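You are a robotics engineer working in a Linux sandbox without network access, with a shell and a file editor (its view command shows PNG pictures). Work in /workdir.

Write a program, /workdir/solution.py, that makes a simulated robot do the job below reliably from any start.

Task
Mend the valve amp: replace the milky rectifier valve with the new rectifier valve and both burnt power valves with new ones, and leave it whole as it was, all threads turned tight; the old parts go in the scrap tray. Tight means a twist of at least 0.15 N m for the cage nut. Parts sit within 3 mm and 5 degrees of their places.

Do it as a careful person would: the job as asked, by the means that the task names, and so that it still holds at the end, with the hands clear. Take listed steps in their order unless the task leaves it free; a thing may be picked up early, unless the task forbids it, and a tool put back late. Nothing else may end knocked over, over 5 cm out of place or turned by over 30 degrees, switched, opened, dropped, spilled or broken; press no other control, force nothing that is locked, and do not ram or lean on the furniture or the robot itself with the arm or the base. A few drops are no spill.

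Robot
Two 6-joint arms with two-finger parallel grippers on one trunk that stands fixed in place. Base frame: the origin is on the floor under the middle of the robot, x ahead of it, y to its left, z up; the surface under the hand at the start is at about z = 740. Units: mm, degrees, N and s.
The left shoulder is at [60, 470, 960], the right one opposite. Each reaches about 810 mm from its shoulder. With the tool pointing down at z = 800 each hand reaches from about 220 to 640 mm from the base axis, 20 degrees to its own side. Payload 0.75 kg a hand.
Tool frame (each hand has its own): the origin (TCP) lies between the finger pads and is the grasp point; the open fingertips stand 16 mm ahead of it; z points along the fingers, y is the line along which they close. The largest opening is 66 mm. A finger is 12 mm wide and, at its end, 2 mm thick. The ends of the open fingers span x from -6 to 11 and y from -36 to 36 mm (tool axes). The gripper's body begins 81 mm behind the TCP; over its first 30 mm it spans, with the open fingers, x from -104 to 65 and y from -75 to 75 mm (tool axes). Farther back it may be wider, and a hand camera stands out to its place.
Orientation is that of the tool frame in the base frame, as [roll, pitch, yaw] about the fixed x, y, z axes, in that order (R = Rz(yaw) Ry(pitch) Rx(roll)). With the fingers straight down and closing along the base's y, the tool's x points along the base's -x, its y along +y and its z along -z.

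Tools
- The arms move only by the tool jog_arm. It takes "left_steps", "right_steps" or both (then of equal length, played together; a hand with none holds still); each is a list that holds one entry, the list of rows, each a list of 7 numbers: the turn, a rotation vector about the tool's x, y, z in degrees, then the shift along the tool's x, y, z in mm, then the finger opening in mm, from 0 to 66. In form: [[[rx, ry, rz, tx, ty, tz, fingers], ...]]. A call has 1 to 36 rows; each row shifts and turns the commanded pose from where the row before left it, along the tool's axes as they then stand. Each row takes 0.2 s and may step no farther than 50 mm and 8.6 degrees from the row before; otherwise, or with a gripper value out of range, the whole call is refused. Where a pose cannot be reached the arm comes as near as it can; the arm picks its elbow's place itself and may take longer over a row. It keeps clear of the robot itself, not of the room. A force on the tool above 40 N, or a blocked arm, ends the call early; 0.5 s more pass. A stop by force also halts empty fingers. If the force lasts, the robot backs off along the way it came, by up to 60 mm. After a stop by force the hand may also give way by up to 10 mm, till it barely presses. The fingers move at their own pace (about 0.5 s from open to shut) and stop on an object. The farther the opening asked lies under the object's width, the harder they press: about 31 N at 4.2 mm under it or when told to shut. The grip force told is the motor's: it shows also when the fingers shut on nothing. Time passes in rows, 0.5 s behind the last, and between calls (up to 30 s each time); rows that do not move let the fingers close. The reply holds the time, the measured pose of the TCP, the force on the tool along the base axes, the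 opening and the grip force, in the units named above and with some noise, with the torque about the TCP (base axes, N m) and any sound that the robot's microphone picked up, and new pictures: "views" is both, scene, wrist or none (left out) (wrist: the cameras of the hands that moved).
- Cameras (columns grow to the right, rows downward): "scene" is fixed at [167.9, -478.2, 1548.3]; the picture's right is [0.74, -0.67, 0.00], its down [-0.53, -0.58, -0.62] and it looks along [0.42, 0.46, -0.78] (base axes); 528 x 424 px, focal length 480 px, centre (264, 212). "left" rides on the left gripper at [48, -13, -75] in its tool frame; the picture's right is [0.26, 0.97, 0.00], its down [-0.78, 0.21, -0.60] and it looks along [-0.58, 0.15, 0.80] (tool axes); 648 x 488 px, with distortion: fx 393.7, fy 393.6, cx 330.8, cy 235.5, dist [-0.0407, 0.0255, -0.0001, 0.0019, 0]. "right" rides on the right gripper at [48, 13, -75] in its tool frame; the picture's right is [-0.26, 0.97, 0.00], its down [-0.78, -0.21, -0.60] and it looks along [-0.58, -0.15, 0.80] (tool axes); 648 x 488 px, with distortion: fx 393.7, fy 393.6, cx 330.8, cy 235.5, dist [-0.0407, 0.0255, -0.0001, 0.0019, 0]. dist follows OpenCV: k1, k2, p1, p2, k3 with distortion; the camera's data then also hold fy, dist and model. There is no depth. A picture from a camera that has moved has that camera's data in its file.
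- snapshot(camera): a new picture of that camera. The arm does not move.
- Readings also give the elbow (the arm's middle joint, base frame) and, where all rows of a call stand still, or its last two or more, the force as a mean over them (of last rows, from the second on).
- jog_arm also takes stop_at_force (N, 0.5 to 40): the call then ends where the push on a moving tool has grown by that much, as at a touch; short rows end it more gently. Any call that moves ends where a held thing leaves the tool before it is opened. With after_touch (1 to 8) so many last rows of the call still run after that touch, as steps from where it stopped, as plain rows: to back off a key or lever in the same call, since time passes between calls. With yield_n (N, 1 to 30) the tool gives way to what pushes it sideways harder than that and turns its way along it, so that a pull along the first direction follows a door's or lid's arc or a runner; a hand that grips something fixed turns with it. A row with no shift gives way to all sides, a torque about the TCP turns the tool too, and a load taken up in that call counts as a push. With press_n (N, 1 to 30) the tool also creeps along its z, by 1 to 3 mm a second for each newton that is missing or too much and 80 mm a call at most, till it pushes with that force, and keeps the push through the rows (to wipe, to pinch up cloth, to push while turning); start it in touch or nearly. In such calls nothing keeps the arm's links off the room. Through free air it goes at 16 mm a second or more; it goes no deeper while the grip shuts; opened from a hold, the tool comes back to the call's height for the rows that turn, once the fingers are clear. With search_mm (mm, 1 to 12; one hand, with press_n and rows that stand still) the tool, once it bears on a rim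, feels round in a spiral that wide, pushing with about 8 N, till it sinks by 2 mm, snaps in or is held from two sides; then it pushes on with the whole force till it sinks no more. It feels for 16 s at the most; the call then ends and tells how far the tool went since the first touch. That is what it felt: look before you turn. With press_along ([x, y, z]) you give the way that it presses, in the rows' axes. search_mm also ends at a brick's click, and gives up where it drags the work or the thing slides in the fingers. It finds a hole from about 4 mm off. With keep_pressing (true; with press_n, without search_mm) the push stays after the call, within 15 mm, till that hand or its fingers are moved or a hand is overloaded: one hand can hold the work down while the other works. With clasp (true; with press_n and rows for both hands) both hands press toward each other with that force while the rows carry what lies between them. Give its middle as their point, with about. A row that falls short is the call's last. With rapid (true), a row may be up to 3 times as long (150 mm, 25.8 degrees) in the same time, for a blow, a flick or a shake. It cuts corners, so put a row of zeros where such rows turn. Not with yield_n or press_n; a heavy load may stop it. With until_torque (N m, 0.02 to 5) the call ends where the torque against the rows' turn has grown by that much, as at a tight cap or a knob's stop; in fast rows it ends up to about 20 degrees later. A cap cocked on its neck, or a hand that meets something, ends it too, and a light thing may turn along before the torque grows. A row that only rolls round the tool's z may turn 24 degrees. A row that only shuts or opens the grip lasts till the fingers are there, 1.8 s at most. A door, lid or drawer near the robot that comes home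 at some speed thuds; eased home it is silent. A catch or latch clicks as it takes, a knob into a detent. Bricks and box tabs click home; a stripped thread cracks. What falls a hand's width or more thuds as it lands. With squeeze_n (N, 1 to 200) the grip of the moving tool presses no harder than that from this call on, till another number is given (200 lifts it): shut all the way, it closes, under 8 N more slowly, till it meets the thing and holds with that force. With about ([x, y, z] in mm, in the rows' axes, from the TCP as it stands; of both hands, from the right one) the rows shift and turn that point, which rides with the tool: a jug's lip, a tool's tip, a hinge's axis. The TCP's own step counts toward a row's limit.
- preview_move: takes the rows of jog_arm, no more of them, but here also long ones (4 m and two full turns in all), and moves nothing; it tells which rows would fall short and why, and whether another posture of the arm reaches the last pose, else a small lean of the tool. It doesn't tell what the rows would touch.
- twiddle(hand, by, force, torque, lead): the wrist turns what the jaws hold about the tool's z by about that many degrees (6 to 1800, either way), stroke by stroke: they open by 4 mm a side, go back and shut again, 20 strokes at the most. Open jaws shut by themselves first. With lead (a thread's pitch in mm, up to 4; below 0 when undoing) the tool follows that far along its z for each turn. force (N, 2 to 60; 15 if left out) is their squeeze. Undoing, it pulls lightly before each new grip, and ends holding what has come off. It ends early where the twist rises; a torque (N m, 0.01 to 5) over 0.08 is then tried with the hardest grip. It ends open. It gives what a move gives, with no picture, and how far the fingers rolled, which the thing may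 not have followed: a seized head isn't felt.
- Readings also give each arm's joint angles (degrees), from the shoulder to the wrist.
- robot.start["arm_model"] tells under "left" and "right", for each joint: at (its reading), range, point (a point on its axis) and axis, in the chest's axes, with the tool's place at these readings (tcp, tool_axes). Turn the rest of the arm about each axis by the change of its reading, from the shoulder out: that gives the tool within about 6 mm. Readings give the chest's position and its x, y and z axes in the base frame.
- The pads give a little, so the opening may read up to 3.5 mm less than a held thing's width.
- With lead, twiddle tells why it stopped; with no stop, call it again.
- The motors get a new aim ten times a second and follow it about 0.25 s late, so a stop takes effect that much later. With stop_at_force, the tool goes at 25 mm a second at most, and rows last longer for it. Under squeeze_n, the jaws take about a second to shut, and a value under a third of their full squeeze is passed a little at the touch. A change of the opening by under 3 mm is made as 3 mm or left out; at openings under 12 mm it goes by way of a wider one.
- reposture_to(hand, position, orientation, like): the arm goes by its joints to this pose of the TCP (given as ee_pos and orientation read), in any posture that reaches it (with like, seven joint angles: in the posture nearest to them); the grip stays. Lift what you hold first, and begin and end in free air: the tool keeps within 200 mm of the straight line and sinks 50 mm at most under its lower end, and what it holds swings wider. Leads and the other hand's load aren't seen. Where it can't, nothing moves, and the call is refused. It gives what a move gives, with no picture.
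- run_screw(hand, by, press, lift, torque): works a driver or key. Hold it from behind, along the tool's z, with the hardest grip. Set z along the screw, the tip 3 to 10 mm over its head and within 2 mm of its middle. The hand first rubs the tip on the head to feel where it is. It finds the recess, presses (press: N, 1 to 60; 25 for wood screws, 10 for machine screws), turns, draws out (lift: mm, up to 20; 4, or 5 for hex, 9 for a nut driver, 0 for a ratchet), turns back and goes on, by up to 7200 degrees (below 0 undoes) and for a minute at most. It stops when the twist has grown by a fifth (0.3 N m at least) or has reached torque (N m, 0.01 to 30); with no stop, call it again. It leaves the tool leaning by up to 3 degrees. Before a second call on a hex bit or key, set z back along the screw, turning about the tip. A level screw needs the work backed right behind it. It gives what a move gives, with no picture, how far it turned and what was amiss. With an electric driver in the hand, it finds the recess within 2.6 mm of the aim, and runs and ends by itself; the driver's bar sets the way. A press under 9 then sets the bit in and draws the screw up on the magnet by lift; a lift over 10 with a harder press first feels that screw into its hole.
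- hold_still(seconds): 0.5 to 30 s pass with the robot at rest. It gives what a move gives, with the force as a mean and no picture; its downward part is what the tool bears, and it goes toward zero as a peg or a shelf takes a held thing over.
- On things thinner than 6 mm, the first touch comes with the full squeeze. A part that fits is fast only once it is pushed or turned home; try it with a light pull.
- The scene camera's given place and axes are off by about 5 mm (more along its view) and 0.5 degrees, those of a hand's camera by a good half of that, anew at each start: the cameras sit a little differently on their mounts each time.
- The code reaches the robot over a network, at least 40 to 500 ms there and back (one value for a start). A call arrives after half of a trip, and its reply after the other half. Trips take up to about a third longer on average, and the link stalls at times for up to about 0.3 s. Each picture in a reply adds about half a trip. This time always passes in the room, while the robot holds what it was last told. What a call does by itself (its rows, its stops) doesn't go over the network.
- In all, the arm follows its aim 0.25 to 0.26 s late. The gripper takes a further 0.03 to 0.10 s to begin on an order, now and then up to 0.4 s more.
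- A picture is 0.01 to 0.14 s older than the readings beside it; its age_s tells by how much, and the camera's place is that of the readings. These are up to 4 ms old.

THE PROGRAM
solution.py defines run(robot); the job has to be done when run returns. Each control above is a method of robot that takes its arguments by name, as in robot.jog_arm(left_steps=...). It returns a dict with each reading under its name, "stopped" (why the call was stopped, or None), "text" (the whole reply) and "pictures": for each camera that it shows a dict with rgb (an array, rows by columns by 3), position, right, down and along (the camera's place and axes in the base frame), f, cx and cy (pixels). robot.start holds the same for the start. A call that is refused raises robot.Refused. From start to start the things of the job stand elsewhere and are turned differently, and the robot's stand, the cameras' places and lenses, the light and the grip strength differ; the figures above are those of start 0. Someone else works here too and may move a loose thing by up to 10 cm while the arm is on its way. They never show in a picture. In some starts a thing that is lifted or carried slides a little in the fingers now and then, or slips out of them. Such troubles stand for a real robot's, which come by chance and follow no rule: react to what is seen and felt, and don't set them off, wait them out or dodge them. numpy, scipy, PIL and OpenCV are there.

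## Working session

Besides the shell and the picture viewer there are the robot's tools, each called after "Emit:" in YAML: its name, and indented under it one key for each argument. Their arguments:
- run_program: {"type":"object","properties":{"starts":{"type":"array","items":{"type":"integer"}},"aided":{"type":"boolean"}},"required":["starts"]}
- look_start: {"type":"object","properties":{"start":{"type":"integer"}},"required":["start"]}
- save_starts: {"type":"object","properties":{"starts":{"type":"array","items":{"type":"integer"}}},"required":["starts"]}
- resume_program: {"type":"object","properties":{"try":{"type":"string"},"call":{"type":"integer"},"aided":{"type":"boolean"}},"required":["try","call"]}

Start 0 reads:
t: 0.0
left_ee_pos: [273.2, 96.2, 1091.2]
left_orientation: [179.4, -0.4, -180.0]
left_wrist_force: [-0.5, 0.6, 0.7]
left_wrist_torque: [-0.02, 0.0, -0.03]
left_finger_gap: 66.1
left_finger_force: 0.1
left_joint angles: [60.3, 15.7, 0.0, 63.1, 0.1, 101.9, 60.2]
left_elbow: [129.2, 350.0, 1233.1]
right_ee_pos: [311.6, -167.8, 1109.9]
right_orientation: [-179.6, -0.5, -179.9]
right_wrist_force: [-0.2, 0.2, -0.9]
right_wrist_torque: [-0.02, 0.04, -0.03]
right_finger_gap: 66.1
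right_finger_force: 0.1
right_joint angles: [50.2, 8.2, 0.0, 70.1, 0.2, 102.3, 50.1]
right_elbow: [125.1, -392.0, 1248.8]
chest position: [0.0, 0.1, 960.0]
chest axes: [[1.0, 0.0, 0.0], [0.0, 1.0, 0.0], [0.0, 0.0, 1.0]]
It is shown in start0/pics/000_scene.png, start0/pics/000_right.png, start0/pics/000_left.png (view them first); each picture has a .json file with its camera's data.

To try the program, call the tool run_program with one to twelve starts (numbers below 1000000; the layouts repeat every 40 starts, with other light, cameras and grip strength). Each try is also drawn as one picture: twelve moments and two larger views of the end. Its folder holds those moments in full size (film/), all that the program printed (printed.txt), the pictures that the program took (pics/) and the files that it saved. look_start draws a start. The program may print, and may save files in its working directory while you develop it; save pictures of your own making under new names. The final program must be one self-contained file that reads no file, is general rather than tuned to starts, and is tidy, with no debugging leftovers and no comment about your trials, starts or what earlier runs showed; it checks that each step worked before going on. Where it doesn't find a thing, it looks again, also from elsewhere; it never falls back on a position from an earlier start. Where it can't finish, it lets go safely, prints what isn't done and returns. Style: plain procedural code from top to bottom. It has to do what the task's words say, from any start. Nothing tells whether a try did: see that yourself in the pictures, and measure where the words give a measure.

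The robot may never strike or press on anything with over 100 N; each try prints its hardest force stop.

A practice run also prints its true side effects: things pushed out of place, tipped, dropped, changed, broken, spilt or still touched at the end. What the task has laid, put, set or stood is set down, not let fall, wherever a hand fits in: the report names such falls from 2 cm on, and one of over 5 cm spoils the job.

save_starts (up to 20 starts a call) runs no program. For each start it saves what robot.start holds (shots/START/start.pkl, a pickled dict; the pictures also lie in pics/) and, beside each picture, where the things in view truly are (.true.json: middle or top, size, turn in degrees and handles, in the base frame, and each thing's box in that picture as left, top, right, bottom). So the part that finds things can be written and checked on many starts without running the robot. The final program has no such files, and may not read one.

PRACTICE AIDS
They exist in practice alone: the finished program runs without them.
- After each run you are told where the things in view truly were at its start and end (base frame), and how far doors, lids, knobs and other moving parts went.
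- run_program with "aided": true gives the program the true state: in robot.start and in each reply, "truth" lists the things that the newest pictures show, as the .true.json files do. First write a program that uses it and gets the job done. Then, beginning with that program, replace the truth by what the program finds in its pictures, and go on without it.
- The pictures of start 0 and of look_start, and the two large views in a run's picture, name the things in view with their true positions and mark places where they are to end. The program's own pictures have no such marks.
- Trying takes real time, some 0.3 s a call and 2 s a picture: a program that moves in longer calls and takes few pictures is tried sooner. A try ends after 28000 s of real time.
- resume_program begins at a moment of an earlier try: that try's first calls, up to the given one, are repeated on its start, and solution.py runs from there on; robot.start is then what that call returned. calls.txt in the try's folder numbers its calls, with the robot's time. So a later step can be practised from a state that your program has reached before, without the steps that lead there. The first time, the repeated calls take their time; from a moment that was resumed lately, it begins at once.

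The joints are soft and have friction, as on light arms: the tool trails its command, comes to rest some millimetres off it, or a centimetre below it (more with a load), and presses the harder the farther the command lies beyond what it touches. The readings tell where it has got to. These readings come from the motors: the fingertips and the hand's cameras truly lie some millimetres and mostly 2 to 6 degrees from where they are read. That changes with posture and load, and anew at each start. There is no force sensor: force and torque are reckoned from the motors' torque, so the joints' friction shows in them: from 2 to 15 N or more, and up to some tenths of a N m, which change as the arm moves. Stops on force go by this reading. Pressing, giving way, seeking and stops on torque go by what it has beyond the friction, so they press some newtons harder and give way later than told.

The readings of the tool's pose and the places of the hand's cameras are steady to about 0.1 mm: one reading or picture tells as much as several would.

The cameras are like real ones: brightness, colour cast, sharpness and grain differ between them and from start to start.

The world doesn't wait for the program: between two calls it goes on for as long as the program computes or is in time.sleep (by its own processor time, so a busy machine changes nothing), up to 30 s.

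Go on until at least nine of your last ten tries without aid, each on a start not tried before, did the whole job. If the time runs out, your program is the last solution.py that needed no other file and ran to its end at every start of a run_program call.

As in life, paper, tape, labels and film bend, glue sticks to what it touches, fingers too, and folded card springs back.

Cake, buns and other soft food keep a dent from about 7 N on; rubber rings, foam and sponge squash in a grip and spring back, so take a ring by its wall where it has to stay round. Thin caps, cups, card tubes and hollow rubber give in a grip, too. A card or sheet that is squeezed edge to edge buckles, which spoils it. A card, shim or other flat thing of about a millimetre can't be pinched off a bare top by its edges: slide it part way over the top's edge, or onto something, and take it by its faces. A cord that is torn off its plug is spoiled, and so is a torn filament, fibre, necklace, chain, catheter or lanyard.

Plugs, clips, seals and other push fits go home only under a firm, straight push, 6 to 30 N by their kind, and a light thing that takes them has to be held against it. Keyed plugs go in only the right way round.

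```bash
cd /workdir; ls -laR . | head -50; cat start0/pics/*.json; nproc; free -g; python3 -V
```

```text
.:
total 16
drwxr-xr-x  4 agent agent 4096 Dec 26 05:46 .
drwxr-xr-x 22 root  root  4096 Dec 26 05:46 ..
drwxr-xr-x  2 agent agent 4096 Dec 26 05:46 pics
drwxr-xr-x  3 agent agent 4096 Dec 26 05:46 start0

./pics:
total 8
drwxr-xr-x 2 agent agent 4096 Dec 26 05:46 .
drwxr-xr-x 4 agent agent 4096 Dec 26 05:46 ..

./start0:
total 12
drwxr-xr-x 3 agent agent 4096 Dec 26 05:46 .
drwxr-xr-x 4 agent agent 4096 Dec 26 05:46 ..
drwxr-xr-x 2 agent agent 4096 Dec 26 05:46 pics

./start0/pics:
total 1276
drwxr-xr-x 2 agent agent   4096 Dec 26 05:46 .
drwxr-xr-x 3 agent agent   4096 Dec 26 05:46 ..
-rw-r--r-- 1 agent agent    274 Jan  1  1970 000_left.json
-rw-r--r-- 1 agent agent 464185 Jan  1  1970 000_left.png
-rw-r--r-- 1 agent agent    276 Jan  1  1970 000_right.json
-rw-r--r-- 1 agent agent 463843 Jan  1  1970 000_right.png
-rw-r--r-- 1 agent agent    195 Jan  1  1970 000_scene.json
-rw-r--r-- 1 agent agent 351669 Jan  1  1970 000_scene.png
{"position": [226.4, 83.2, 1164.9], "right": [-0.2559, 0.9666, 0.0126], "down": [0.7804, 0.1989, 0.5928], "along": [0.5704, 0.1615, -0.8053], "f": 393.7, "cx": 330.8, "cy": 235.5, "fy": 393.6, "dist": [-0.0407, 0.0255, -0.0001, 0.0019, 0], "model": "radial", "age_s": 0.047}{"position": [263.4, -155.1, 1185.1], "right": [0.2547, 0.967, -0.0082], "down": [0.7816, -0.2009, 0.5906], "along": [0.5694, -0.1569, -0.807], "f": 393.7, "cx": 330.8, "cy": 235.5, "fy": 393.6, "dist": [-0.0407, 0.0255, -0.0001, 0.0019, 0], "model": "radial", "age_s": 0.017}{"position": [167.9, -478.2, 1548.3], "right": [0.7398, -0.6728, 0.0], "down": [-0.5269, -0.5794, -0.6218], "along": [0.4184, 0.46, -0.7832], "f": 479.5, "cx": 264.0, "cy": 212.0, "age_s": 0.023}2
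               total        used        free      shared  buff/cache   available
Mem:               3           0           3           0           0           3
Swap:              0           0           0
Python 3.13.15
```

View /workdir/start0/pics/000_scene.png

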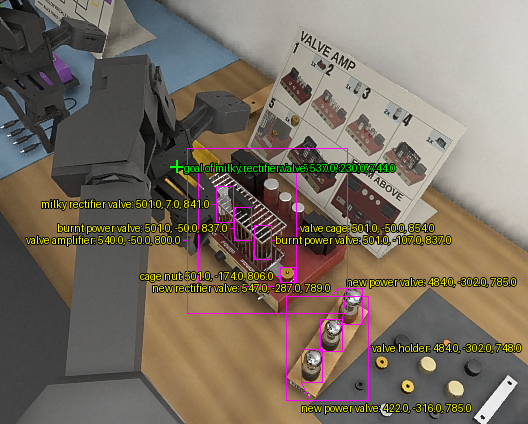

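View /workdir/start0/pics/000_right.png

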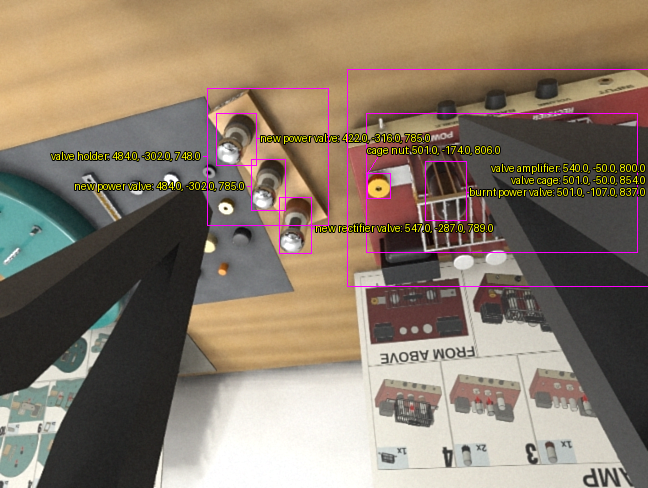

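View /workdir/start0/pics/000_left.png

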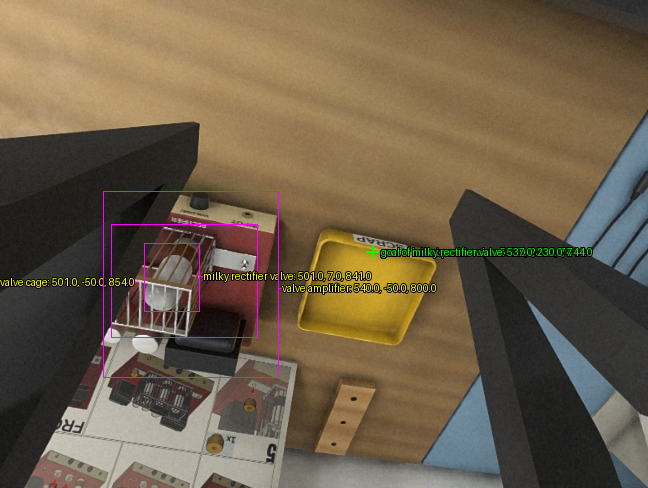

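Emit:
save_starts:
  starts: [0,1,2,3,4,5,6,7,8,9,10,11,12,13,14,15,16,17,18,19]

```text
shots/0: start.pkl, pics/000_scene.true.json, pics/000_right.true.json, pics/000_left.true.json
shots/1: start.pkl, pics/000_scene.true.json, pics/000_right.true.json, pics/000_left.true.json
shots/2: start.pkl, pics/000_scene.true.json, pics/000_right.true.json, pics/000_left.true.json
shots/3: start.pkl, pics/000_scene.true.json, pics/000_right.true.json, pics/000_left.true.json
shots/4: start.pkl, pics/000_scene.true.json, pics/000_right.true.json, pics/000_left.true.json
shots/5: start.pkl, pics/000_scene.true.json, pics/000_right.true.json, pics/000_left.true.json
shots/6: start.pkl, pics/000_scene.true.json, pics/000_right.true.json, pics/000_left.true.json
shots/7: start.pkl, pics/000_scene.true.json, pics/000_right.true.json, pics/000_left.true.json
shots/8: start.pkl, pics/000_scene.true.json, pics/000_right.true.json, pics/000_left.true.json
shots/9: start.pkl, pics/000_scene.true.json, pics/000_right.true.json, pics/000_left.true.json
shots/10: start.pkl, pics/000_scene.true.json, pics/000_right.true.json, pics/000_left.true.json
shots/11: start.pkl, pics/000_scene.true.json, pics/000_right.true.json, pics/000_left.true.json
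shots/12: start.pkl, pics/000_scene.true.json, pics/000_right.true.json, pics/000_left.true.json
shots/13: start.pkl, pics/000_scene.true.json, pics/000_right.true.json, pics/000_left.true.json
shots/14: start.pkl, pics/000_scene.true.json, pics/000_right.true.json, pics/000_left.true.json
shots/15: start.pkl, pics/000_scene.true.json, pics/000_right.true.json, pics/000_left.true.json
shots/16: start.pkl, pics/000_scene.true.json, pics/000_right.true.json, pics/000_left.true.json
shots/17: start.pkl, pics/000_scene.true.json, pics/000_right.true.json, pics/000_left.true.json
shots/18: start.pkl, pics/000_scene.true.json, pics/000_right.true.json, pics/000_left.true.json
shots/19: start.pkl, pics/000_scene.true.json, pics/000_right.true.json, pics/000_left.true.json
```

Emit:
look_start:
  start: 1

```text
t: 0.0
left_ee_pos: [282.2, 67.7, 1063.0]
left_orientation: [179.4, -0.3, -180.0]
left_wrist_force: [-0.3, -0.2, -0.2]
left_wrist_torque: [-0.01, -0.01, 0.02]
left_finger_gap: 66.1
left_finger_force: 0.2
left_joint angles: [61.1, 21.6, 0.0, 59.7, 0.0, 99.5, 61.0]
left_elbow: [140.1, 325.0, 1217.1]
right_ee_pos: [350.8, -228.1, 1064.3]
right_orientation: [-179.6, -0.5, -180.0]
right_wrist_force: [0.4, 0.1, 0.4]
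right_wrist_torque: [0.0, 0.02, 0.01]
right_finger_gap: 66.1
right_finger_force: 0.1
right_joint angles: [39.8, 4.1, 0.0, 84.2, 0.0, 92.4, 39.7]
right_elbow: [122.0, -417.9, 1255.0]
chest position: [0.0, 0.1, 960.1]
chest axes: [[1.0, 0.0, 0.0], [0.0, 1.0, 0.0], [0.0, 0.0, 1.0]]
pictures: runs/002_start1/pics/000_scene.png, runs/002_start1/pics/000_right.png, runs/002_start1/pics/000_left.png
```

Emit:
save_starts:
  starts: [20,21,22,23,24,25,26,27,28,29,30,31,32,33,34,35,36,37,38,39]

```text
shots/20: start.pkl, pics/000_scene.true.json, pics/000_right.true.json, pics/000_left.true.json
shots/21: start.pkl, pics/000_scene.true.json, pics/000_right.true.json, pics/000_left.true.json
shots/22: start.pkl, pics/000_scene.true.json, pics/000_right.true.json, pics/000_left.true.json
shots/23: start.pkl, pics/000_scene.true.json, pics/000_right.true.json, pics/000_left.true.json
shots/24: start.pkl, pics/000_scene.true.json, pics/000_right.true.json, pics/000_left.true.json
shots/25: start.pkl, pics/000_scene.true.json, pics/000_right.true.json, pics/000_left.true.json
shots/26: start.pkl, pics/000_scene.true.json, pics/000_right.true.json, pics/000_left.true.json
shots/27: start.pkl, pics/000_scene.true.json, pics/000_right.true.json, pics/000_left.true.json
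shots/28: start.pkl, pics/000_scene.true.json, pics/000_right.true.json, pics/000_left.true.json
shots/29: start.pkl, pics/000_scene.true.json, pics/000_right.true.json, pics/000_left.true.json
shots/30: start.pkl, pics/000_scene.true.json, pics/000_right.true.json, pics/000_left.true.json
shots/31: start.pkl, pics/000_scene.true.json, pics/000_right.true.json, pics/000_left.true.json
shots/32: start.pkl, pics/000_scene.true.json, pics/000_right.true.json, pics/000_left.true.json
shots/33: start.pkl, pics/000_scene.true.json, pics/000_right.true.json, pics/000_left.true.json
shots/34: start.pkl, pics/000_scene.true.json, pics/000_right.true.json, pics/000_left.true.json
shots/35: start.pkl, pics/000_scene.true.json, pics/000_right.true.json, pics/000_left.true.json
shots/36: start.pkl, pics/000_scene.true.json, pics/000_right.true.json, pics/000_left.true.json
shots/37: start.pkl, pics/000_scene.true.json, pics/000_right.true.json, pics/000_left.true.json
shots/38: start.pkl, pics/000_scene.true.json, pics/000_right.true.json, pics/000_left.true.json
shots/39: start.pkl, pics/000_scene.true.json, pics/000_right.true.json, pics/000_left.true.json
```

```bash
cd /workdir; ls -R shots/0 runs | head -40; for c in scene right left; do cat shots/0/pics/000_$c.true.json; echo; done; python3 -c "
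import pickle
d=pickle.load(open('shots/0/start.pkl','rb'))
for k,v in d.items():
    if k=='pictures':
        for c,p in v.items(): print(c,{a:(b.shape if a=='rgb' else b) for a,b in p.items()})
    else: print(k,':',v)
"
```

```text
runs:
002_start1

runs/002_start1:
pics

runs/002_start1/pics:
000_left.json
000_left.png
000_right.json
000_right.png
000_scene.json
000_scene.png

shots/0:
pics
start.pkl

shots/0/pics:
000_left.json
000_left.png
000_left.true.json
000_right.json
000_right.png
000_right.true.json
000_scene.json
000_scene.png
000_scene.true.json
{"time_s": 0.0, "things": [{"name": "valve cage", "centre": [501.0, -50.0, 854.0], "size": [270.0, 58.0, 120.0], "yaw": -90.0, "tilt": 0, "foot_top_z": [794.0, 914.0], "box": [198, 170, 296, 286]}, {"name": "new rectifier valve", "centre": [547.0, -287.0, 789.0], "size": [35.0, 35.0, 90.0], "yaw": -77.0, "tilt": 0, "foot_top_z": [744.0, 834.0], "box": [337, 288, 362, 324]}, {"name": "new power valve", "centre": [484.0, -302.0, 785.0], "size": [32.0, 32.0, 82.0], "yaw": -77.0, "tilt": 0, "foot_top_z": [744.0, 826.0], "box": [320, 319, 342, 351]}, {"name": "new power valve", "centre": [422.0, -316.0, 785.0], "size": [32.0, 32.0, 82.0], "yaw": -77.0, "tilt": 0, "foot_top_z": [744.0, 826.0], "box": [301, 349, 322, 382]}, {"name": "cage nut", "centre": [501.0, -174.0, 806.0], "size": [24.0, 24.0, 18.0], "yaw": -90.0, "tilt": 0, "foot_top_z": [797.0, 815.0], "box": [280, 267, 294, 282]}, {"name": "milky rectifier valve", "centre": [501.0, 7.0, 841.0], "size": [35.0, 35.0, 90.0], "yaw": -90.0, "tilt": 0, "foot_top_z": [796.0, 886.0], "box": [216, 186, 233, 222]}, {"name": "burnt power valve", "centre": [501.0, -50.0, 837.0], "size": [32.0, 32.0, 82.0], "yaw": -90.0, "tilt": 0, "foot_top_z": [796.0, 878.0], "box": [234,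 207, 251, 240]}, {"name": "burnt power valve", "centre": [501.0, -107.0, 837.0], "size": [32.0, 32.0, 82.0], "yaw": -90.0, "tilt": 0, "foot_top_z": [796.0, 878.0], "box": [254, 225, 271, 259]}, {"name": "scrap tray", "top": [537.0, 230.0, 744.0], "size": [138.0, 138.0], "yaw": -90.0}, {"name": "valve holder", "centre": [484.0, -302.0, 748.0], "size": [56.0, 188.0, 16.0], "yaw": -77.0, "tilt": 0, "foot_top_z": [740.0, 756.0], "box": [286, 296, 368, 400]}, {"name": "valve amplifier", "centre": [540.0, -50.0, 800.0], "size": [300.0, 194.0, 120.0], "yaw": -90.0, "tilt": 0, "foot_top_z": [740.0, 860.0], "box": [187, 148, 347, 313]}]}
{"time_s": 0.0, "things": [{"name": "valve cage", "centre": [501.0, -50.0, 854.0], "size": [270.0, 58.0, 120.0], "yaw": -90.0, "tilt": 0, "foot_top_z": [794.0, 914.0], "box": [366, 113, 637, 252]}, {"name": "new rectifier valve", "centre": [547.0, -287.0, 789.0], "size": [35.0, 35.0, 90.0], "yaw": -77.0, "tilt": 0, "foot_top_z": [744.0, 834.0], "box": [279, 197, 311, 253]}, {"name": "new power valve", "centre": [484.0, -302.0, 785.0], "size": [32.0, 32.0, 82.0], "yaw": -77.0, "tilt": 0, "foot_top_z": [744.0, 826.0], "box": [251, 159, 285, 210]}, {"name": "new power valve", "centre": [422.0, -316.0, 785.0], "size": [32.0, 32.0, 82.0], "yaw": -77.0, "tilt": 0, "foot_top_z": [744.0, 826.0], "box": [216, 113, 256, 165]}, {"name": "cage nut", "centre": [501.0, -174.0, 806.0], "size": [24.0, 24.0, 18.0], "yaw": -90.0, "tilt": 0, "foot_top_z": [797.0, 815.0], "box": [367, 173, 390, 198]}, {"name": "milky rectifier valve", "centre": [501.0, 7.0, 841.0], "size": [35.0, 35.0, 90.0], "yaw": -90.0, "tilt": 0, "foot_top_z": [796.0, 886.0]}, {"name": "burnt power valve", "centre": [501.0, -50.0, 837.0], "size": [32.0, 32.0, 82.0], "yaw": -90.0, "tilt": 0, "foot_top_z":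 [796.0, 878.0]}, {"name": "burnt power valve", "centre": [501.0, -107.0, 837.0], "size": [32.0, 32.0, 82.0], "yaw": -90.0, "tilt": 0, "foot_top_z": [796.0, 878.0], "box": [425, 161, 466, 220]}, {"name": "scrap tray", "top": [537.0, 230.0, 744.0], "size": [138.0, 138.0], "yaw": -90.0}, {"name": "valve holder", "centre": [484.0, -302.0, 748.0], "size": [56.0, 188.0, 16.0], "yaw": -77.0, "tilt": 0, "foot_top_z": [740.0, 756.0], "box": [207, 88, 328, 225]}, {"name": "valve amplifier", "centre": [540.0, -50.0, 800.0], "size": [300.0, 194.0, 120.0], "yaw": -90.0, "tilt": 0, "foot_top_z": [740.0, 860.0], "box": [347, 69, 660, 286]}]}
{"time_s": 0.0, "things": [{"name": "valve cage", "centre": [501.0, -50.0, 854.0], "size": [270.0, 58.0, 120.0], "yaw": -90.0, "tilt": 0, "foot_top_z": [794.0, 914.0], "box": [111, 224, 257, 337]}, {"name": "new rectifier valve", "centre": [547.0, -287.0, 789.0], "size": [35.0, 35.0, 90.0], "yaw": -77.0, "tilt": 0, "foot_top_z": [744.0, 834.0]}, {"name": "new power valve", "centre": [484.0, -302.0, 785.0], "size": [32.0, 32.0, 82.0], "yaw": -77.0, "tilt": 0, "foot_top_z": [744.0, 826.0]}, {"name": "new power valve", "centre": [422.0, -316.0, 785.0], "size": [32.0, 32.0, 82.0], "yaw": -77.0, "tilt": 0, "foot_top_z": [744.0, 826.0]}, {"name": "cage nut", "centre": [501.0, -174.0, 806.0], "size": [24.0, 24.0, 18.0], "yaw": -90.0, "tilt": 0, "foot_top_z": [797.0, 815.0]}, {"name": "milky rectifier valve", "centre": [501.0, 7.0, 841.0], "size": [35.0, 35.0, 90.0], "yaw": -90.0, "tilt": 0, "foot_top_z": [796.0, 886.0], "box": [144, 243, 199, 311]}, {"name": "burnt power valve", "centre": [501.0, -50.0, 837.0], "size": [32.0, 32.0, 82.0], "yaw": -90.0, "tilt": 0, "foot_top_z": [796.0, 878.0]}, {"name": "burnt power valve", "centre": [501.0, -107.0, 837.0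], "size": [32.0, 32.0, 82.0], "yaw": -90.0, "tilt": 0, "foot_top_z": [796.0, 878.0]}, {"name": "scrap tray", "top": [537.0, 230.0, 744.0], "size": [138.0, 138.0], "yaw": -90.0}, {"name": "valve holder", "centre": [484.0, -302.0, 748.0], "size": [56.0, 188.0, 16.0], "yaw": -77.0, "tilt": 0, "foot_top_z": [740.0, 756.0]}, {"name": "valve amplifier", "centre": [540.0, -50.0, 800.0], "size": [300.0, 194.0, 120.0], "yaw": -90.0, "tilt": 0, "foot_top_z": [740.0, 860.0], "box": [103, 191, 278, 377]}]}
stopped : None
text : t: 0.0
left_ee_pos: [273.2, 96.2, 1091.2]
left_orientation: [179.4, -0.4, -180.0]
left_wrist_force: [-0.5, 0.6, 0.7]
left_wrist_torque: [-0.02, 0.0, -0.03]
left_finger_gap: 66.1
left_finger_force: 0.1
left_joint angles: [60.3, 15.7, 0.0, 63.1, 0.1, 101.9, 60.2]
left_elbow: [129.2, 350.0, 1233.1]
right_ee_pos: [311.6, -167.8, 1109.9]
right_orientation: [-179.6, -0.5, -179.9]
right_wrist_force: [-0.2, 0.2, -0.9]
right_wrist_torque: [-0.02, 0.04, -0.03]
right_finger_gap: 66.1
right_finger_force: 0.1
right_joint angles: [50.2, 8.2, 0.0, 70.1, 0.2, 102.3, 50.1]
right_elbow: [125.1, -392.0, 1248.8]
chest position: [0.0, 0.1, 960.0]
chest axes: [[1.0, 0.0, 0.0], [0.0, 1.0, 0.0], [0.0, 0.0, 1.0]]
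t : 0.0
left_ee_pos : [273.2, 96.2, 1091.2]
left_orientation : [179.4, -0.4, -180.0]
left_wrist_force : [-0.5, 0.6, 0.7]
left_wrist_torque : [-0.02, 0.0, -0.03]
left_finger_gap : 66.1
left_finger_force : 0.1
left_joint angles : [60.3, 15.7, 0.0, 63.1, 0.1, 101.9, 60.2]
left_elbow : [129.2, 350.0, 1233.1]
right_ee_pos : [311.6, -167.8, 1109.9]
right_orientation : [-179.6, -0.5, -179.9]
right_wrist_force : [-0.2, 0.2, -0.9]
right_wrist_torque : [-0.02, 0.04, -0.03]
right_finger_gap : 66.1
right_finger_force : 0.1
right_joint angles : [50.2, 8.2, 0.0, 70.1, 0.2, 102.3, 50.1]
right_elbow : [125.1, -392.0, 1248.8]
chest position : [0.0, 0.1, 960.0]
chest axes : [[1.0, 0.0, 0.0], [0.0, 1.0, 0.0], [0.0, 0.0, 1.0]]
scene {'position': array([ 167.9, -478.2, 1548.3]), 'right': array([ 0.7398, -0.6728,  0.    ]), 'down': array([-0.5269, -0.5794, -0.6218]), 'along': array([ 0.4184,  0.46  , -0.7832]), 'f': 479.5, 'cx': 264.0, 'cy': 212.0, 'age_s': 0.023, 'rgb': (424, 528, 3)}
right {'position': array([ 263.4, -155.1, 1185.1]), 'right': array([ 0.2547,  0.967 , -0.0082]), 'down': array([ 0.7816, -0.2009,  0.5906]), 'along': array([ 0.5694, -0.1569, -0.807 ]), 'f': 393.7, 'cx': 330.8, 'cy': 235.5, 'fy': 393.6, 'dist': array([-0.0407,  0.0255, -0.0001,  0.0019,  0.    ]), 'model': 'radial', 'age_s': 0.017, 'rgb': (488, 648, 3)}
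left {'position': array([ 226.4,   83.2, 1164.9]), 'right': array([-0.2559,  0.9666,  0.0126]), 'down': array([0.7804, 0.1989, 0.5928]), 'along': array([ 0.5704,  0.1615, -0.8053]), 'f': 393.7, 'cx': 330.8, 'cy': 235.5, 'fy': 393.6, 'dist': array([-0.0407,  0.0255, -0.0001,  0.0019,  0.    ]), 'model': 'radial', 'age_s': 0.047, 'rgb': (488, 648, 3)}
arm_model : {'left': {'at': [60.27, 15.72, 0.0, 63.07, 0.06, 101.94, 60.22], 'range': [[-175.0, 175.0], [-104.0, 70.0], [0.0, 0.0], [2.0, 178.0], [-175.0, 175.0], [-105.0, 126.0], [-175.0, 175.0]], 'point': [[60.0, 470.0, -48.0], [60.0, 470.0, 0.0], [60.0, 470.0, 0.0], [128.7, 349.6, 272.6], [226.0, 179.3, 311.5], [274.6, 94.1, 330.9], [273.9, 95.2, 226.2]], 'axis': [[0.0, 0.0, -1.0], [0.8684, 0.4958, 0.0], [0.0, 0.0, 0.0], [0.8684, 0.4958, 0.0], [-0.4864, 0.8519, -0.1943], [0.8685, 0.4957, -0.001], [0.0072, -0.0106, 0.9999]], 'slides': [False, False, False, False, False, False, False], 'tcp': [273.3, 96.2, 131.2], 'tool_axes': [[-1.0, 0.0003, 0.0064], [0.0004, 0.9999, 0.0106], [-0.0064, 0.0106, -0.9999]]}, 'right': {'at': [50.16, 8.16, 0.0, 70.13, 0.18, 102.32, 50.07], 'range': [[-175.0, 175.0], [-104.0, 70.0], [0.0, 0.0], [2.0, 178.0], [-175.0, 175.0], [-105.0, 126.0], [-175.0, 175.0]], 'point': [[60.0, -470.0, -48.1], [60.0, -470.0, 0.0], [60.0, -470.0, 0.0], [125.0, -392.1, 288.5], [250.5, -241.7, 329.1], [313.2, -166.5, 349.4], [312.3, -167.2, 244.7]], 'axis': [[0.0, 0.0, 1.0], [-0.7678, 0.6407, 0.0], [0.0, 0.0, 0.0], [-0.7678, 0.6407, 0.0], [0.6274, 0.7518, 0.2029], [-0.7682, 0.6402, 0.003], [-0.0091, -0.0062, -0.9999]], 'slides': [False, False, False, False, False, False, False], 'tcp': [311.5, -167.8, 149.7], 'tool_axes': [[-1.0, -0.0013, 0.0083], [-0.0014, 1.0, -0.0062], [-0.0083, -0.0062, -0.9999]]}}
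```

```bash
cd /workdir; cat > tab.py <<'E'
import json,pickle
for s in range(40):
    t=json.load(open(f'shots/{s}/pics/000_scene.true.json'))['things']
    d=pickle.load(open(f'shots/{s}/start.pkl','rb'))
    print(s,'cam',d['pictures']['scene']['position'],d['pictures']['scene']['f'],'L',d['left_ee_pos'],'R',d['right_ee_pos'],d['chest position'])
    print('   ',' | '.join(f"{x['name'].replace('valve','v').replace('rectifier','r').replace('power','p')} {[int(a) for a in x.get('centre',x.get('top'))]} {int(x['yaw'])}" for x in t))
E
python3 tab.py
```

```text
0 cam [ 167.9 -478.2 1548.3] 479.5 L [273.2, 96.2, 1091.2] R [311.6, -167.8, 1109.9] [0.0, 0.1, 960.0]
    v cage [501, -50, 854] -90 | new r v [547, -287, 789] -77 | new p v [484, -302, 785] -77 | new p v [422, -316, 785] -77 | cage nut [501, -174, 806] -90 | milky r v [501, 7, 841] -90 | burnt p v [501, -50, 837] -90 | burnt p v [501, -107, 837] -90 | scrap tray [537, 230, 744] -90 | v holder [484, -302, 748] -77 | v amplifier [540, -50, 800] -90
1 cam [ 244.3 -700.9 1375.9] 520.1 L [282.2, 67.7, 1063.0] R [350.8, -228.1, 1064.3] [0.0, 0.1, 960.1]
    v cage [501, -50, 854] -90 | new r v [526, -300, 789] -92 | new p v [462, -297, 785] -92 | new p v [398, -295, 785] -92 | cage nut [501, -174, 806] -90 | milky r v [501, 7, 841] -90 | burnt p v [501, -50, 837] -90 | burnt p v [501, -107, 837] -90 | scrap tray [537, 230, 744] -90 | v holder [462, -297, 748] -92 | tailpiece spacer [472, -385, 746] -90 | v amplifier [540, -50, 800] -90 | thumb nut [527, -385, 748] -90 | thumbwheel [472, -440, 746] -90 | tone knob [582, -385, 750] -90 | thumbwheel [472, -495, 746] -90
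2 cam [ 328.8 -496.9 1641. ] 427.0 L [275.3, 92.5, 1090.2] R [285.3, -210.2, 1123.9] [0.1, 0.1, 959.8]
    v cage [501, -50, 854] -90 | new r v [530, -298, 789] -85 | new p v [466, -304, 785] -85 | new p v [403, -309, 785] -85 | cage nut [501, -174, 806] -90 | milky r v [501, 7, 841] -90 | burnt p v [501, -50, 837] -90 | burnt p v [501, -107, 837] -90 | scrap tray [537, 230, 744] -90 | v holder [466, -304, 748] -85 | v amplifier [540, -50, 800] -90
3 cam [ 361.2 -639.5 1499.7] 495.1 L [286.1, 48.9, 1063.4] R [313.4, -164.8, 1110.2] [-0.1, 0.1, 960.2]
    v cage [501, -50, 854] -90 | new r v [508, -266, 789] -79 | new p v [445, -279, 785] -79 | new p v [382, -291, 785] -79 | cage nut [501, -174, 806] -90 | milky r v [501, 7, 841] -90 | burnt p v [501, -50, 837] -90 | burnt p v [501, -107, 837] -90 | scrap tray [537, 230, 744] -90 | v holder [445, -279, 748] -79 | v amplifier [540, -50, 800] -90 | scrap tray [537, 230, 755] -90
4 cam [ 384.5 -708.9 1449.5] 509.5 L [284.6, 57.7, 1063.3] R [280.0, -216.9, 1125.8] [0.1, -0.0, 960.1]
    v cage [501, -50, 854] -90 | new r v [502, -303, 789] -88 | new p v [438, -305, 785] -88 | new p v [374, -308, 785] -88 | cage nut [501, -174, 806] -90 | milky r v [501, 7, 841] -90 | burnt p v [501, -50, 837] -90 | burnt p v [501, -107, 837] -90 | scrap tray [537, 230, 744] -90 | v amplifier [540, -50, 800] -90 | v holder [438, -305, 748] -88 | scrap tray [537, 230, 755] -90
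5 cam [ 225.  -498.9 1536.4] 507.3 L [274.7, 94.6, 1064.0] R [307.7, -175.9, 1094.1] [-0.0, 0.2, 959.9]
    v cage [501, -50, 854] -90 | new r v [579, -283, 789] -82 | new p v [515, -292, 785] -82 | new p v [452, -301, 785] -82 | cage nut [501, -174, 806] -90 | milky r v [501, 7, 841] -90 | burnt p v [501, -50, 837] -90 | burnt p v [501, -107, 837] -90 | scrap tray [537, 230, 744] -90 | v holder [515, -292, 748] -82 | v amplifier [540, -50, 800] -90 | scrap tray [537, 230, 755] -90 | tailpiece spacer [472, -385, 746] -90
6 cam [ 291.6 -693.  1340.3] 509.9 L [274.2, 96.4, 1085.7] R [307.7, -175.9, 1064.8] [-0.0, 0.1, 960.0]
    v cage [501, -50, 854] -90 | new r v [522, -277, 789] -85 | new p v [458, -283, 785] -85 | new p v [395, -288, 785] -85 | cage nut [501, -174, 806] -90 | milky r v [501, 7, 841] -90 | burnt p v [501, -50, 837] -90 | burnt p v [501, -107, 837] -90 | scrap tray [537, 230, 744] -90 | v holder [458, -283, 748] -85 | v amplifier [540, -50, 800] -90 | thumb nut [527, -385, 748] -90
7 cam [ 356.6  608.9 1471.4] 444.3 L [282.1, 68.0, 1063.0] R [351.6, -226.5, 1064.2] [0.0, -0.1, 960.0]
    v cage [501, -50, 854] -90 | new r v [538, -300, 789] -92 | new p v [474, -297, 785] -92 | new p v [410, -295, 785] -92 | cage nut [501, -174, 806] -90 | milky r v [501, 7, 841] -90 | burnt p v [501, -50, 837] -90 | burnt p v [501, -107, 837] -90 | scrap tray [537, 230, 744] -90 | v holder [474, -297, 748] -92 | tailpiece spacer [472, -385, 746] -90 | v amplifier [540, -50, 800] -90 | thumb nut [527, -385, 748] -90 | thumbwheel [472, -440, 746] -90 | thumb nut [527, -440, 748] -90 | tone knob [582, -385, 750] -90
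8 cam [ 311.8 -482.9 1557.2] 503.0 L [280.7, 73.9, 1063.9] R [260.7, -127.2, 1109.3] [0.1, 0.0, 960.1]
    v cage [501, -50, 854] -90 | new r v [590, -254, 789] -90 | new p v [526, -254, 785] -90 | new p v [462, -254, 785] -90 | cage nut [501, -174, 806] -90 | milky r v [501, 7, 841] -90 | burnt p v [501, -50, 837] -90 | burnt p v [501, -107, 837] -90 | scrap tray [537, 230, 744] -90 | v amplifier [540, -50, 800] -90 | scrap tray [537, 230, 755] -90
9 cam [ 274.7 -678.1 1375.2] 522.8 L [275.8, 90.1, 1063.6] R [309.6, -173.0, 1065.1] [-0.1, 0.0, 959.9]
    v cage [501, -50, 854] -90 | new r v [513, -296, 789] -100 | new p v [450, -285, 785] -100 | new p v [387, -274, 785] -100 | cage nut [501, -174, 806] -90 | milky r v [501, 7, 841] -90 | burnt p v [501, -50, 837] -90 | burnt p v [501, -107, 837] -90 | scrap tray [537, 230, 744] -90 | v holder [450, -285, 748] -100 | v amplifier [540, -50, 800] -90 | scrap tray [537, 230, 755] -90 | thumb nut [527, -385, 748] -90
10 cam [ 407.6 -689.4 1427.2] 500.4 L [274.6, 94.8, 1064.4] R [400.8, -269.5, 1064.3] [0.1, -0.1, 960.0]
    v cage [501, -50, 854] -90 | new r v [549, -261, 789] -69 | new p v [490, -285, 785] -69 | new p v [430, -308, 785] -69 | cage nut [501, -174, 806] -90 | milky r v [501, 7, 841] -90 | burnt p v [501, -50, 837] -90 | burnt p v [501, -107, 837] -90 | scrap tray [537, 230, 744] -90 | v holder [490, -285, 748] -69 | tailpiece spacer [472, -385, 746] -90 | thumb nut [527, -385, 748] -90 | thumbwheel [472, -440, 746] -90 | tone knob [582, -385, 750] -90 | v amplifier [540, -50, 800] -90 | thumbwheel [472, -495, 746] -90
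11 cam [  69.  -634.5 1329.1] 528.6 L [284.4, 58.9, 1098.2] R [308.6, -173.7, 1111.5] [-0.2, 0.0, 960.0]
    v cage [501, -50, 854] -90 | new r v [487, -291, 789] -100 | new p v [424, -280, 785] -100 | new p v [361, -270, 785] -100 | cage nut [501, -174, 806] -90 | milky r v [501, 7, 841] -90 | burnt p v [501, -50, 837] -90 | burnt p v [501, -107, 837] -90 | scrap tray [537, 230, 744] -90 | v holder [424, -280, 748] -100 | v amplifier [540, -50, 800] -90
12 cam [  82.  -841.5 1651.3] 582.5 L [280.9, 73.7, 1084.2] R [313.6, -164.2, 1064.8] [0.2, -0.1, 959.9]
    v cage [501, -50, 854] -90 | new r v [527, -285, 789] -105 | new p v [465, -268, 785] -105 | new p v [404, -251, 785] -105 | cage nut [501, -174, 806] -90 | milky r v [501, 7, 841] -90 | burnt p v [501, -50, 837] -90 | burnt p v [501, -107, 837] -90 | scrap tray [537, 230, 744] -90 | v holder [465, -268, 748] -105 | v amplifier [540, -50, 800] -90 | tailpiece spacer [472, -385, 746] -90 | thumb nut [527, -385, 748] -90
13 cam [ 319.6 -459.3 1620.8] 473.6 L [275.2, 93.4, 1103.1] R [300.4, -187.9, 1127.0] [-0.1, 0.1, 960.1]
    v cage [501, -50, 854] -90 | new r v [573, -260, 789] -87 | new p v [509, -263, 785] -87 | new p v [445, -267, 785] -87 | cage nut [501, -174, 806] -90 | milky r v [501, 7, 841] -90 | burnt p v [501, -50, 837] -90 | burnt p v [501, -107, 837] -90 | scrap tray [537, 230, 744] -90 | v holder [509, -263, 748] -87
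14 cam [ 222.4 -511.  1503.5] 506.3 L [279.0, 80.2, 1063.2] R [303.8, -182.6, 1124.8] [-0.1, -0.1, 960.1]
    v cage [501, -50, 854] -90 | new r v [571, -272, 789] -86 | new p v [507, -277, 785] -86 | new p v [443, -281, 785] -86 | cage nut [501, -174, 806] -90 | milky r v [501, 7, 841] -90 | burnt p v [501, -50, 837] -90 | burnt p v [501, -107, 837] -90 | scrap tray [537, 230, 744] -90 | v amplifier [540, -50, 800] -90 | v holder [507, -277, 748] -86 | scrap tray [537, 230, 755] -90
15 cam [ 230.3 -643.3 1386. ] 525.0 L [271.6, 101.0, 1064.0] R [308.0, -175.7, 1087.8] [0.1, 0.1, 960.0]
    v cage [501, -50, 854] -90 | new r v [599, -286, 789] -82 | new p v [536, -294, 785] -82 | new p v [472, -303, 785] -82 | cage nut [501, -174, 806] -90 | milky r v [501, 7, 841] -90 | burnt p v [501, -50, 837] -90 | burnt p v [501, -107, 837] -90 | scrap tray [537, 230, 744] -90 | v amplifier [540, -50, 800] -90 | scrap tray [537, 230, 755] -90 | v holder [536, -294, 748] -82
16 cam [ 150.6 -626.9 1326.5] 559.4 L [273.1, 98.2, 1063.9] R [309.7, -172.0, 1099.8] [0.2, 0.1, 960.0]
    v cage [501, -50, 854] -90 | new r v [595, -272, 789] -97 | new p v [532, -264, 785] -97 | new p v [468, -257, 785] -97 | cage nut [501, -174, 806] -90 | milky r v [501, 7, 841] -90 | burnt p v [501, -50, 837] -90 | burnt p v [501, -107, 837] -90 | scrap tray [537, 230, 744] -90 | v amplifier [540, -50, 800] -90 | scrap tray [537, 230, 755] -90 | v holder [532, -264, 748] -97
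17 cam [ 251.7 -604.  1448.2] 529.5 L [274.1, 96.5, 1064.2] R [360.0, -213.7, 1064.9] [0.1, 0.0, 960.1]
    v cage [501, -50, 854] -90 | new r v [567, -294, 789] -107 | new p v [506, -275, 785] -107 | new p v [445, -256, 785] -107 | cage nut [501, -174, 806] -90 | milky r v [501, 7, 841] -90 | burnt p v [501, -50, 837] -90 | burnt p v [501, -107, 837] -90 | scrap tray [537, 230, 744] -90 | v holder [506, -275, 748] -107 | tailpiece spacer [472, -385, 746] -90 | v amplifier [540, -50, 800] -90 | thumb nut [527, -385, 748] -90 | thumbwheel [472, -440, 746] -90 | tone knob [582, -385, 750] -90 | scrap tray [537, 230, 755] -90
18 cam [ 201.1 -480.8 1587.3] 448.9 L [282.9, 66.4, 1063.4] R [287.0, -207.1, 1110.8] [0.0, 0.1, 960.0]
    v cage [501, -50, 854] -90 | new r v [517, -275, 789] -75 | new p v [455, -292, 785] -75 | new p v [393, -308, 785] -75 | cage nut [501, -174, 806] -90 | milky r v [501, 7, 841] -90 | burnt p v [501, -50, 837] -90 | burnt p v [501, -107, 837] -90 | scrap tray [537, 230, 744] -90 | v holder [455, -292, 748] -75 | v amplifier [540, -50, 800] -90 | scrap tray [537, 230, 755] -90 | tailpiece spacer [472, -385, 746] -90
19 cam [ 175.1 -790.2 1759.7] 582.5 L [278.5, 81.3, 1063.9] R [355.3, -219.9, 1064.7] [0.1, 0.1, 959.9]
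    v cage [501, -50, 854] -90 | new r v [580, -309, 789] -89 | new p v [516, -309, 785] -89 | new p v [452, -310, 785] -89 | cage nut [501, -174, 806] -90 | milky r v [501, 7, 841] -90 | burnt p v [501, -50, 837] -90 | burnt p v [501, -107, 837] -90 | scrap tray [537, 230, 744] -90 | v holder [516, -309, 748] -89 | tailpiece spacer [472, -385, 746] -90 | v amplifier [540, -50, 800] -90 | thumb nut [527, -385, 748] -90 | thumbwheel [472, -440, 746] -90 | tone knob [582, -385, 750] -90 | thumb nut [527, -440, 748] -90
20 cam [ 294.4 -478.9 1595.6] 453.4 L [282.3, 68.0, 1063.4] R [310.1, -171.4, 1064.4] [0.1, -0.0, 959.9]
    v cage [501, -50, 854] -90 | new r v [519, -281, 789] -95 | new p v [455, -275, 785] -95 | new p v [391, -269, 785] -95 | cage nut [501, -174, 806] -90 | milky r v [501, 7, 841] -90 | burnt p v [501, -50, 837] -90 | burnt p v [501, -107, 837] -90 | scrap tray [537, 230, 744] -90 | v holder [455, -275, 748] -95 | v amplifier [540, -50, 800] -90 | tailpiece spacer [472, -385, 746] -90 | scrap tray [537, 230, 755] -90 | thumb nut [527, -385, 748] -90
21 cam [ 287.5 -649.8 1443.9] 550.9 L [361.4, 674.4, 1048.9] R [303.7, -182.5, 1127.7] [-0.0, -0.3, 960.0]Traceback (most recent call last):
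  File "/workdir/tab.py", line 6, in <module>
    print('   ',' | '.join(f"{x['name'].replace('valve','v').replace('rectifier','r').replace('power','p')} {[int(a) for a in x.get('centre',x.get('top'))]} {int(x['yaw'])}" for x in t))
                ~~~~~~~~~~^^^^^^^^^^^^^^^^^^^^^^^^^^^^^^^^^^^^^^^^^^^^^^^^^^^^^^^^^^^^^^^^^^^^^^^^^^^^^^^^^^^^^^^^^^^^^^^^^^^^^^^^^^^^^^^^^^^^^^^^^^^^^^^^^^^^^^^^^^^^^^^^^^^^^^^^^^^^^^^
  File "/workdir/tab.py", line 6, in <genexpr>
    print('   ',' | '.join(f"{x['name'].replace('valve','v').replace('rectifier','r').replace('power','p')} {[int(a) for a in x.get('centre',x.get('top'))]} {int(x['yaw'])}" for x in t))
                                                                                                                                                                  ~^^^^^^^
KeyError: 'yaw'
```

```bash
cd /workdir; mkdir -p v; python3 -c "
from PIL import Image
for k in range(4):
    im=Image.new('RGB',(528*4,424*3))
    for i in range(12):
        s=k*12+i
        if s<40: im.paste(Image.open(f'shots/{s}/pics/000_scene.png'),((i%4)*528,(i//4)*424))
    im.save(f'v/sc{k}.png')
"
```

```text
(no output)
```

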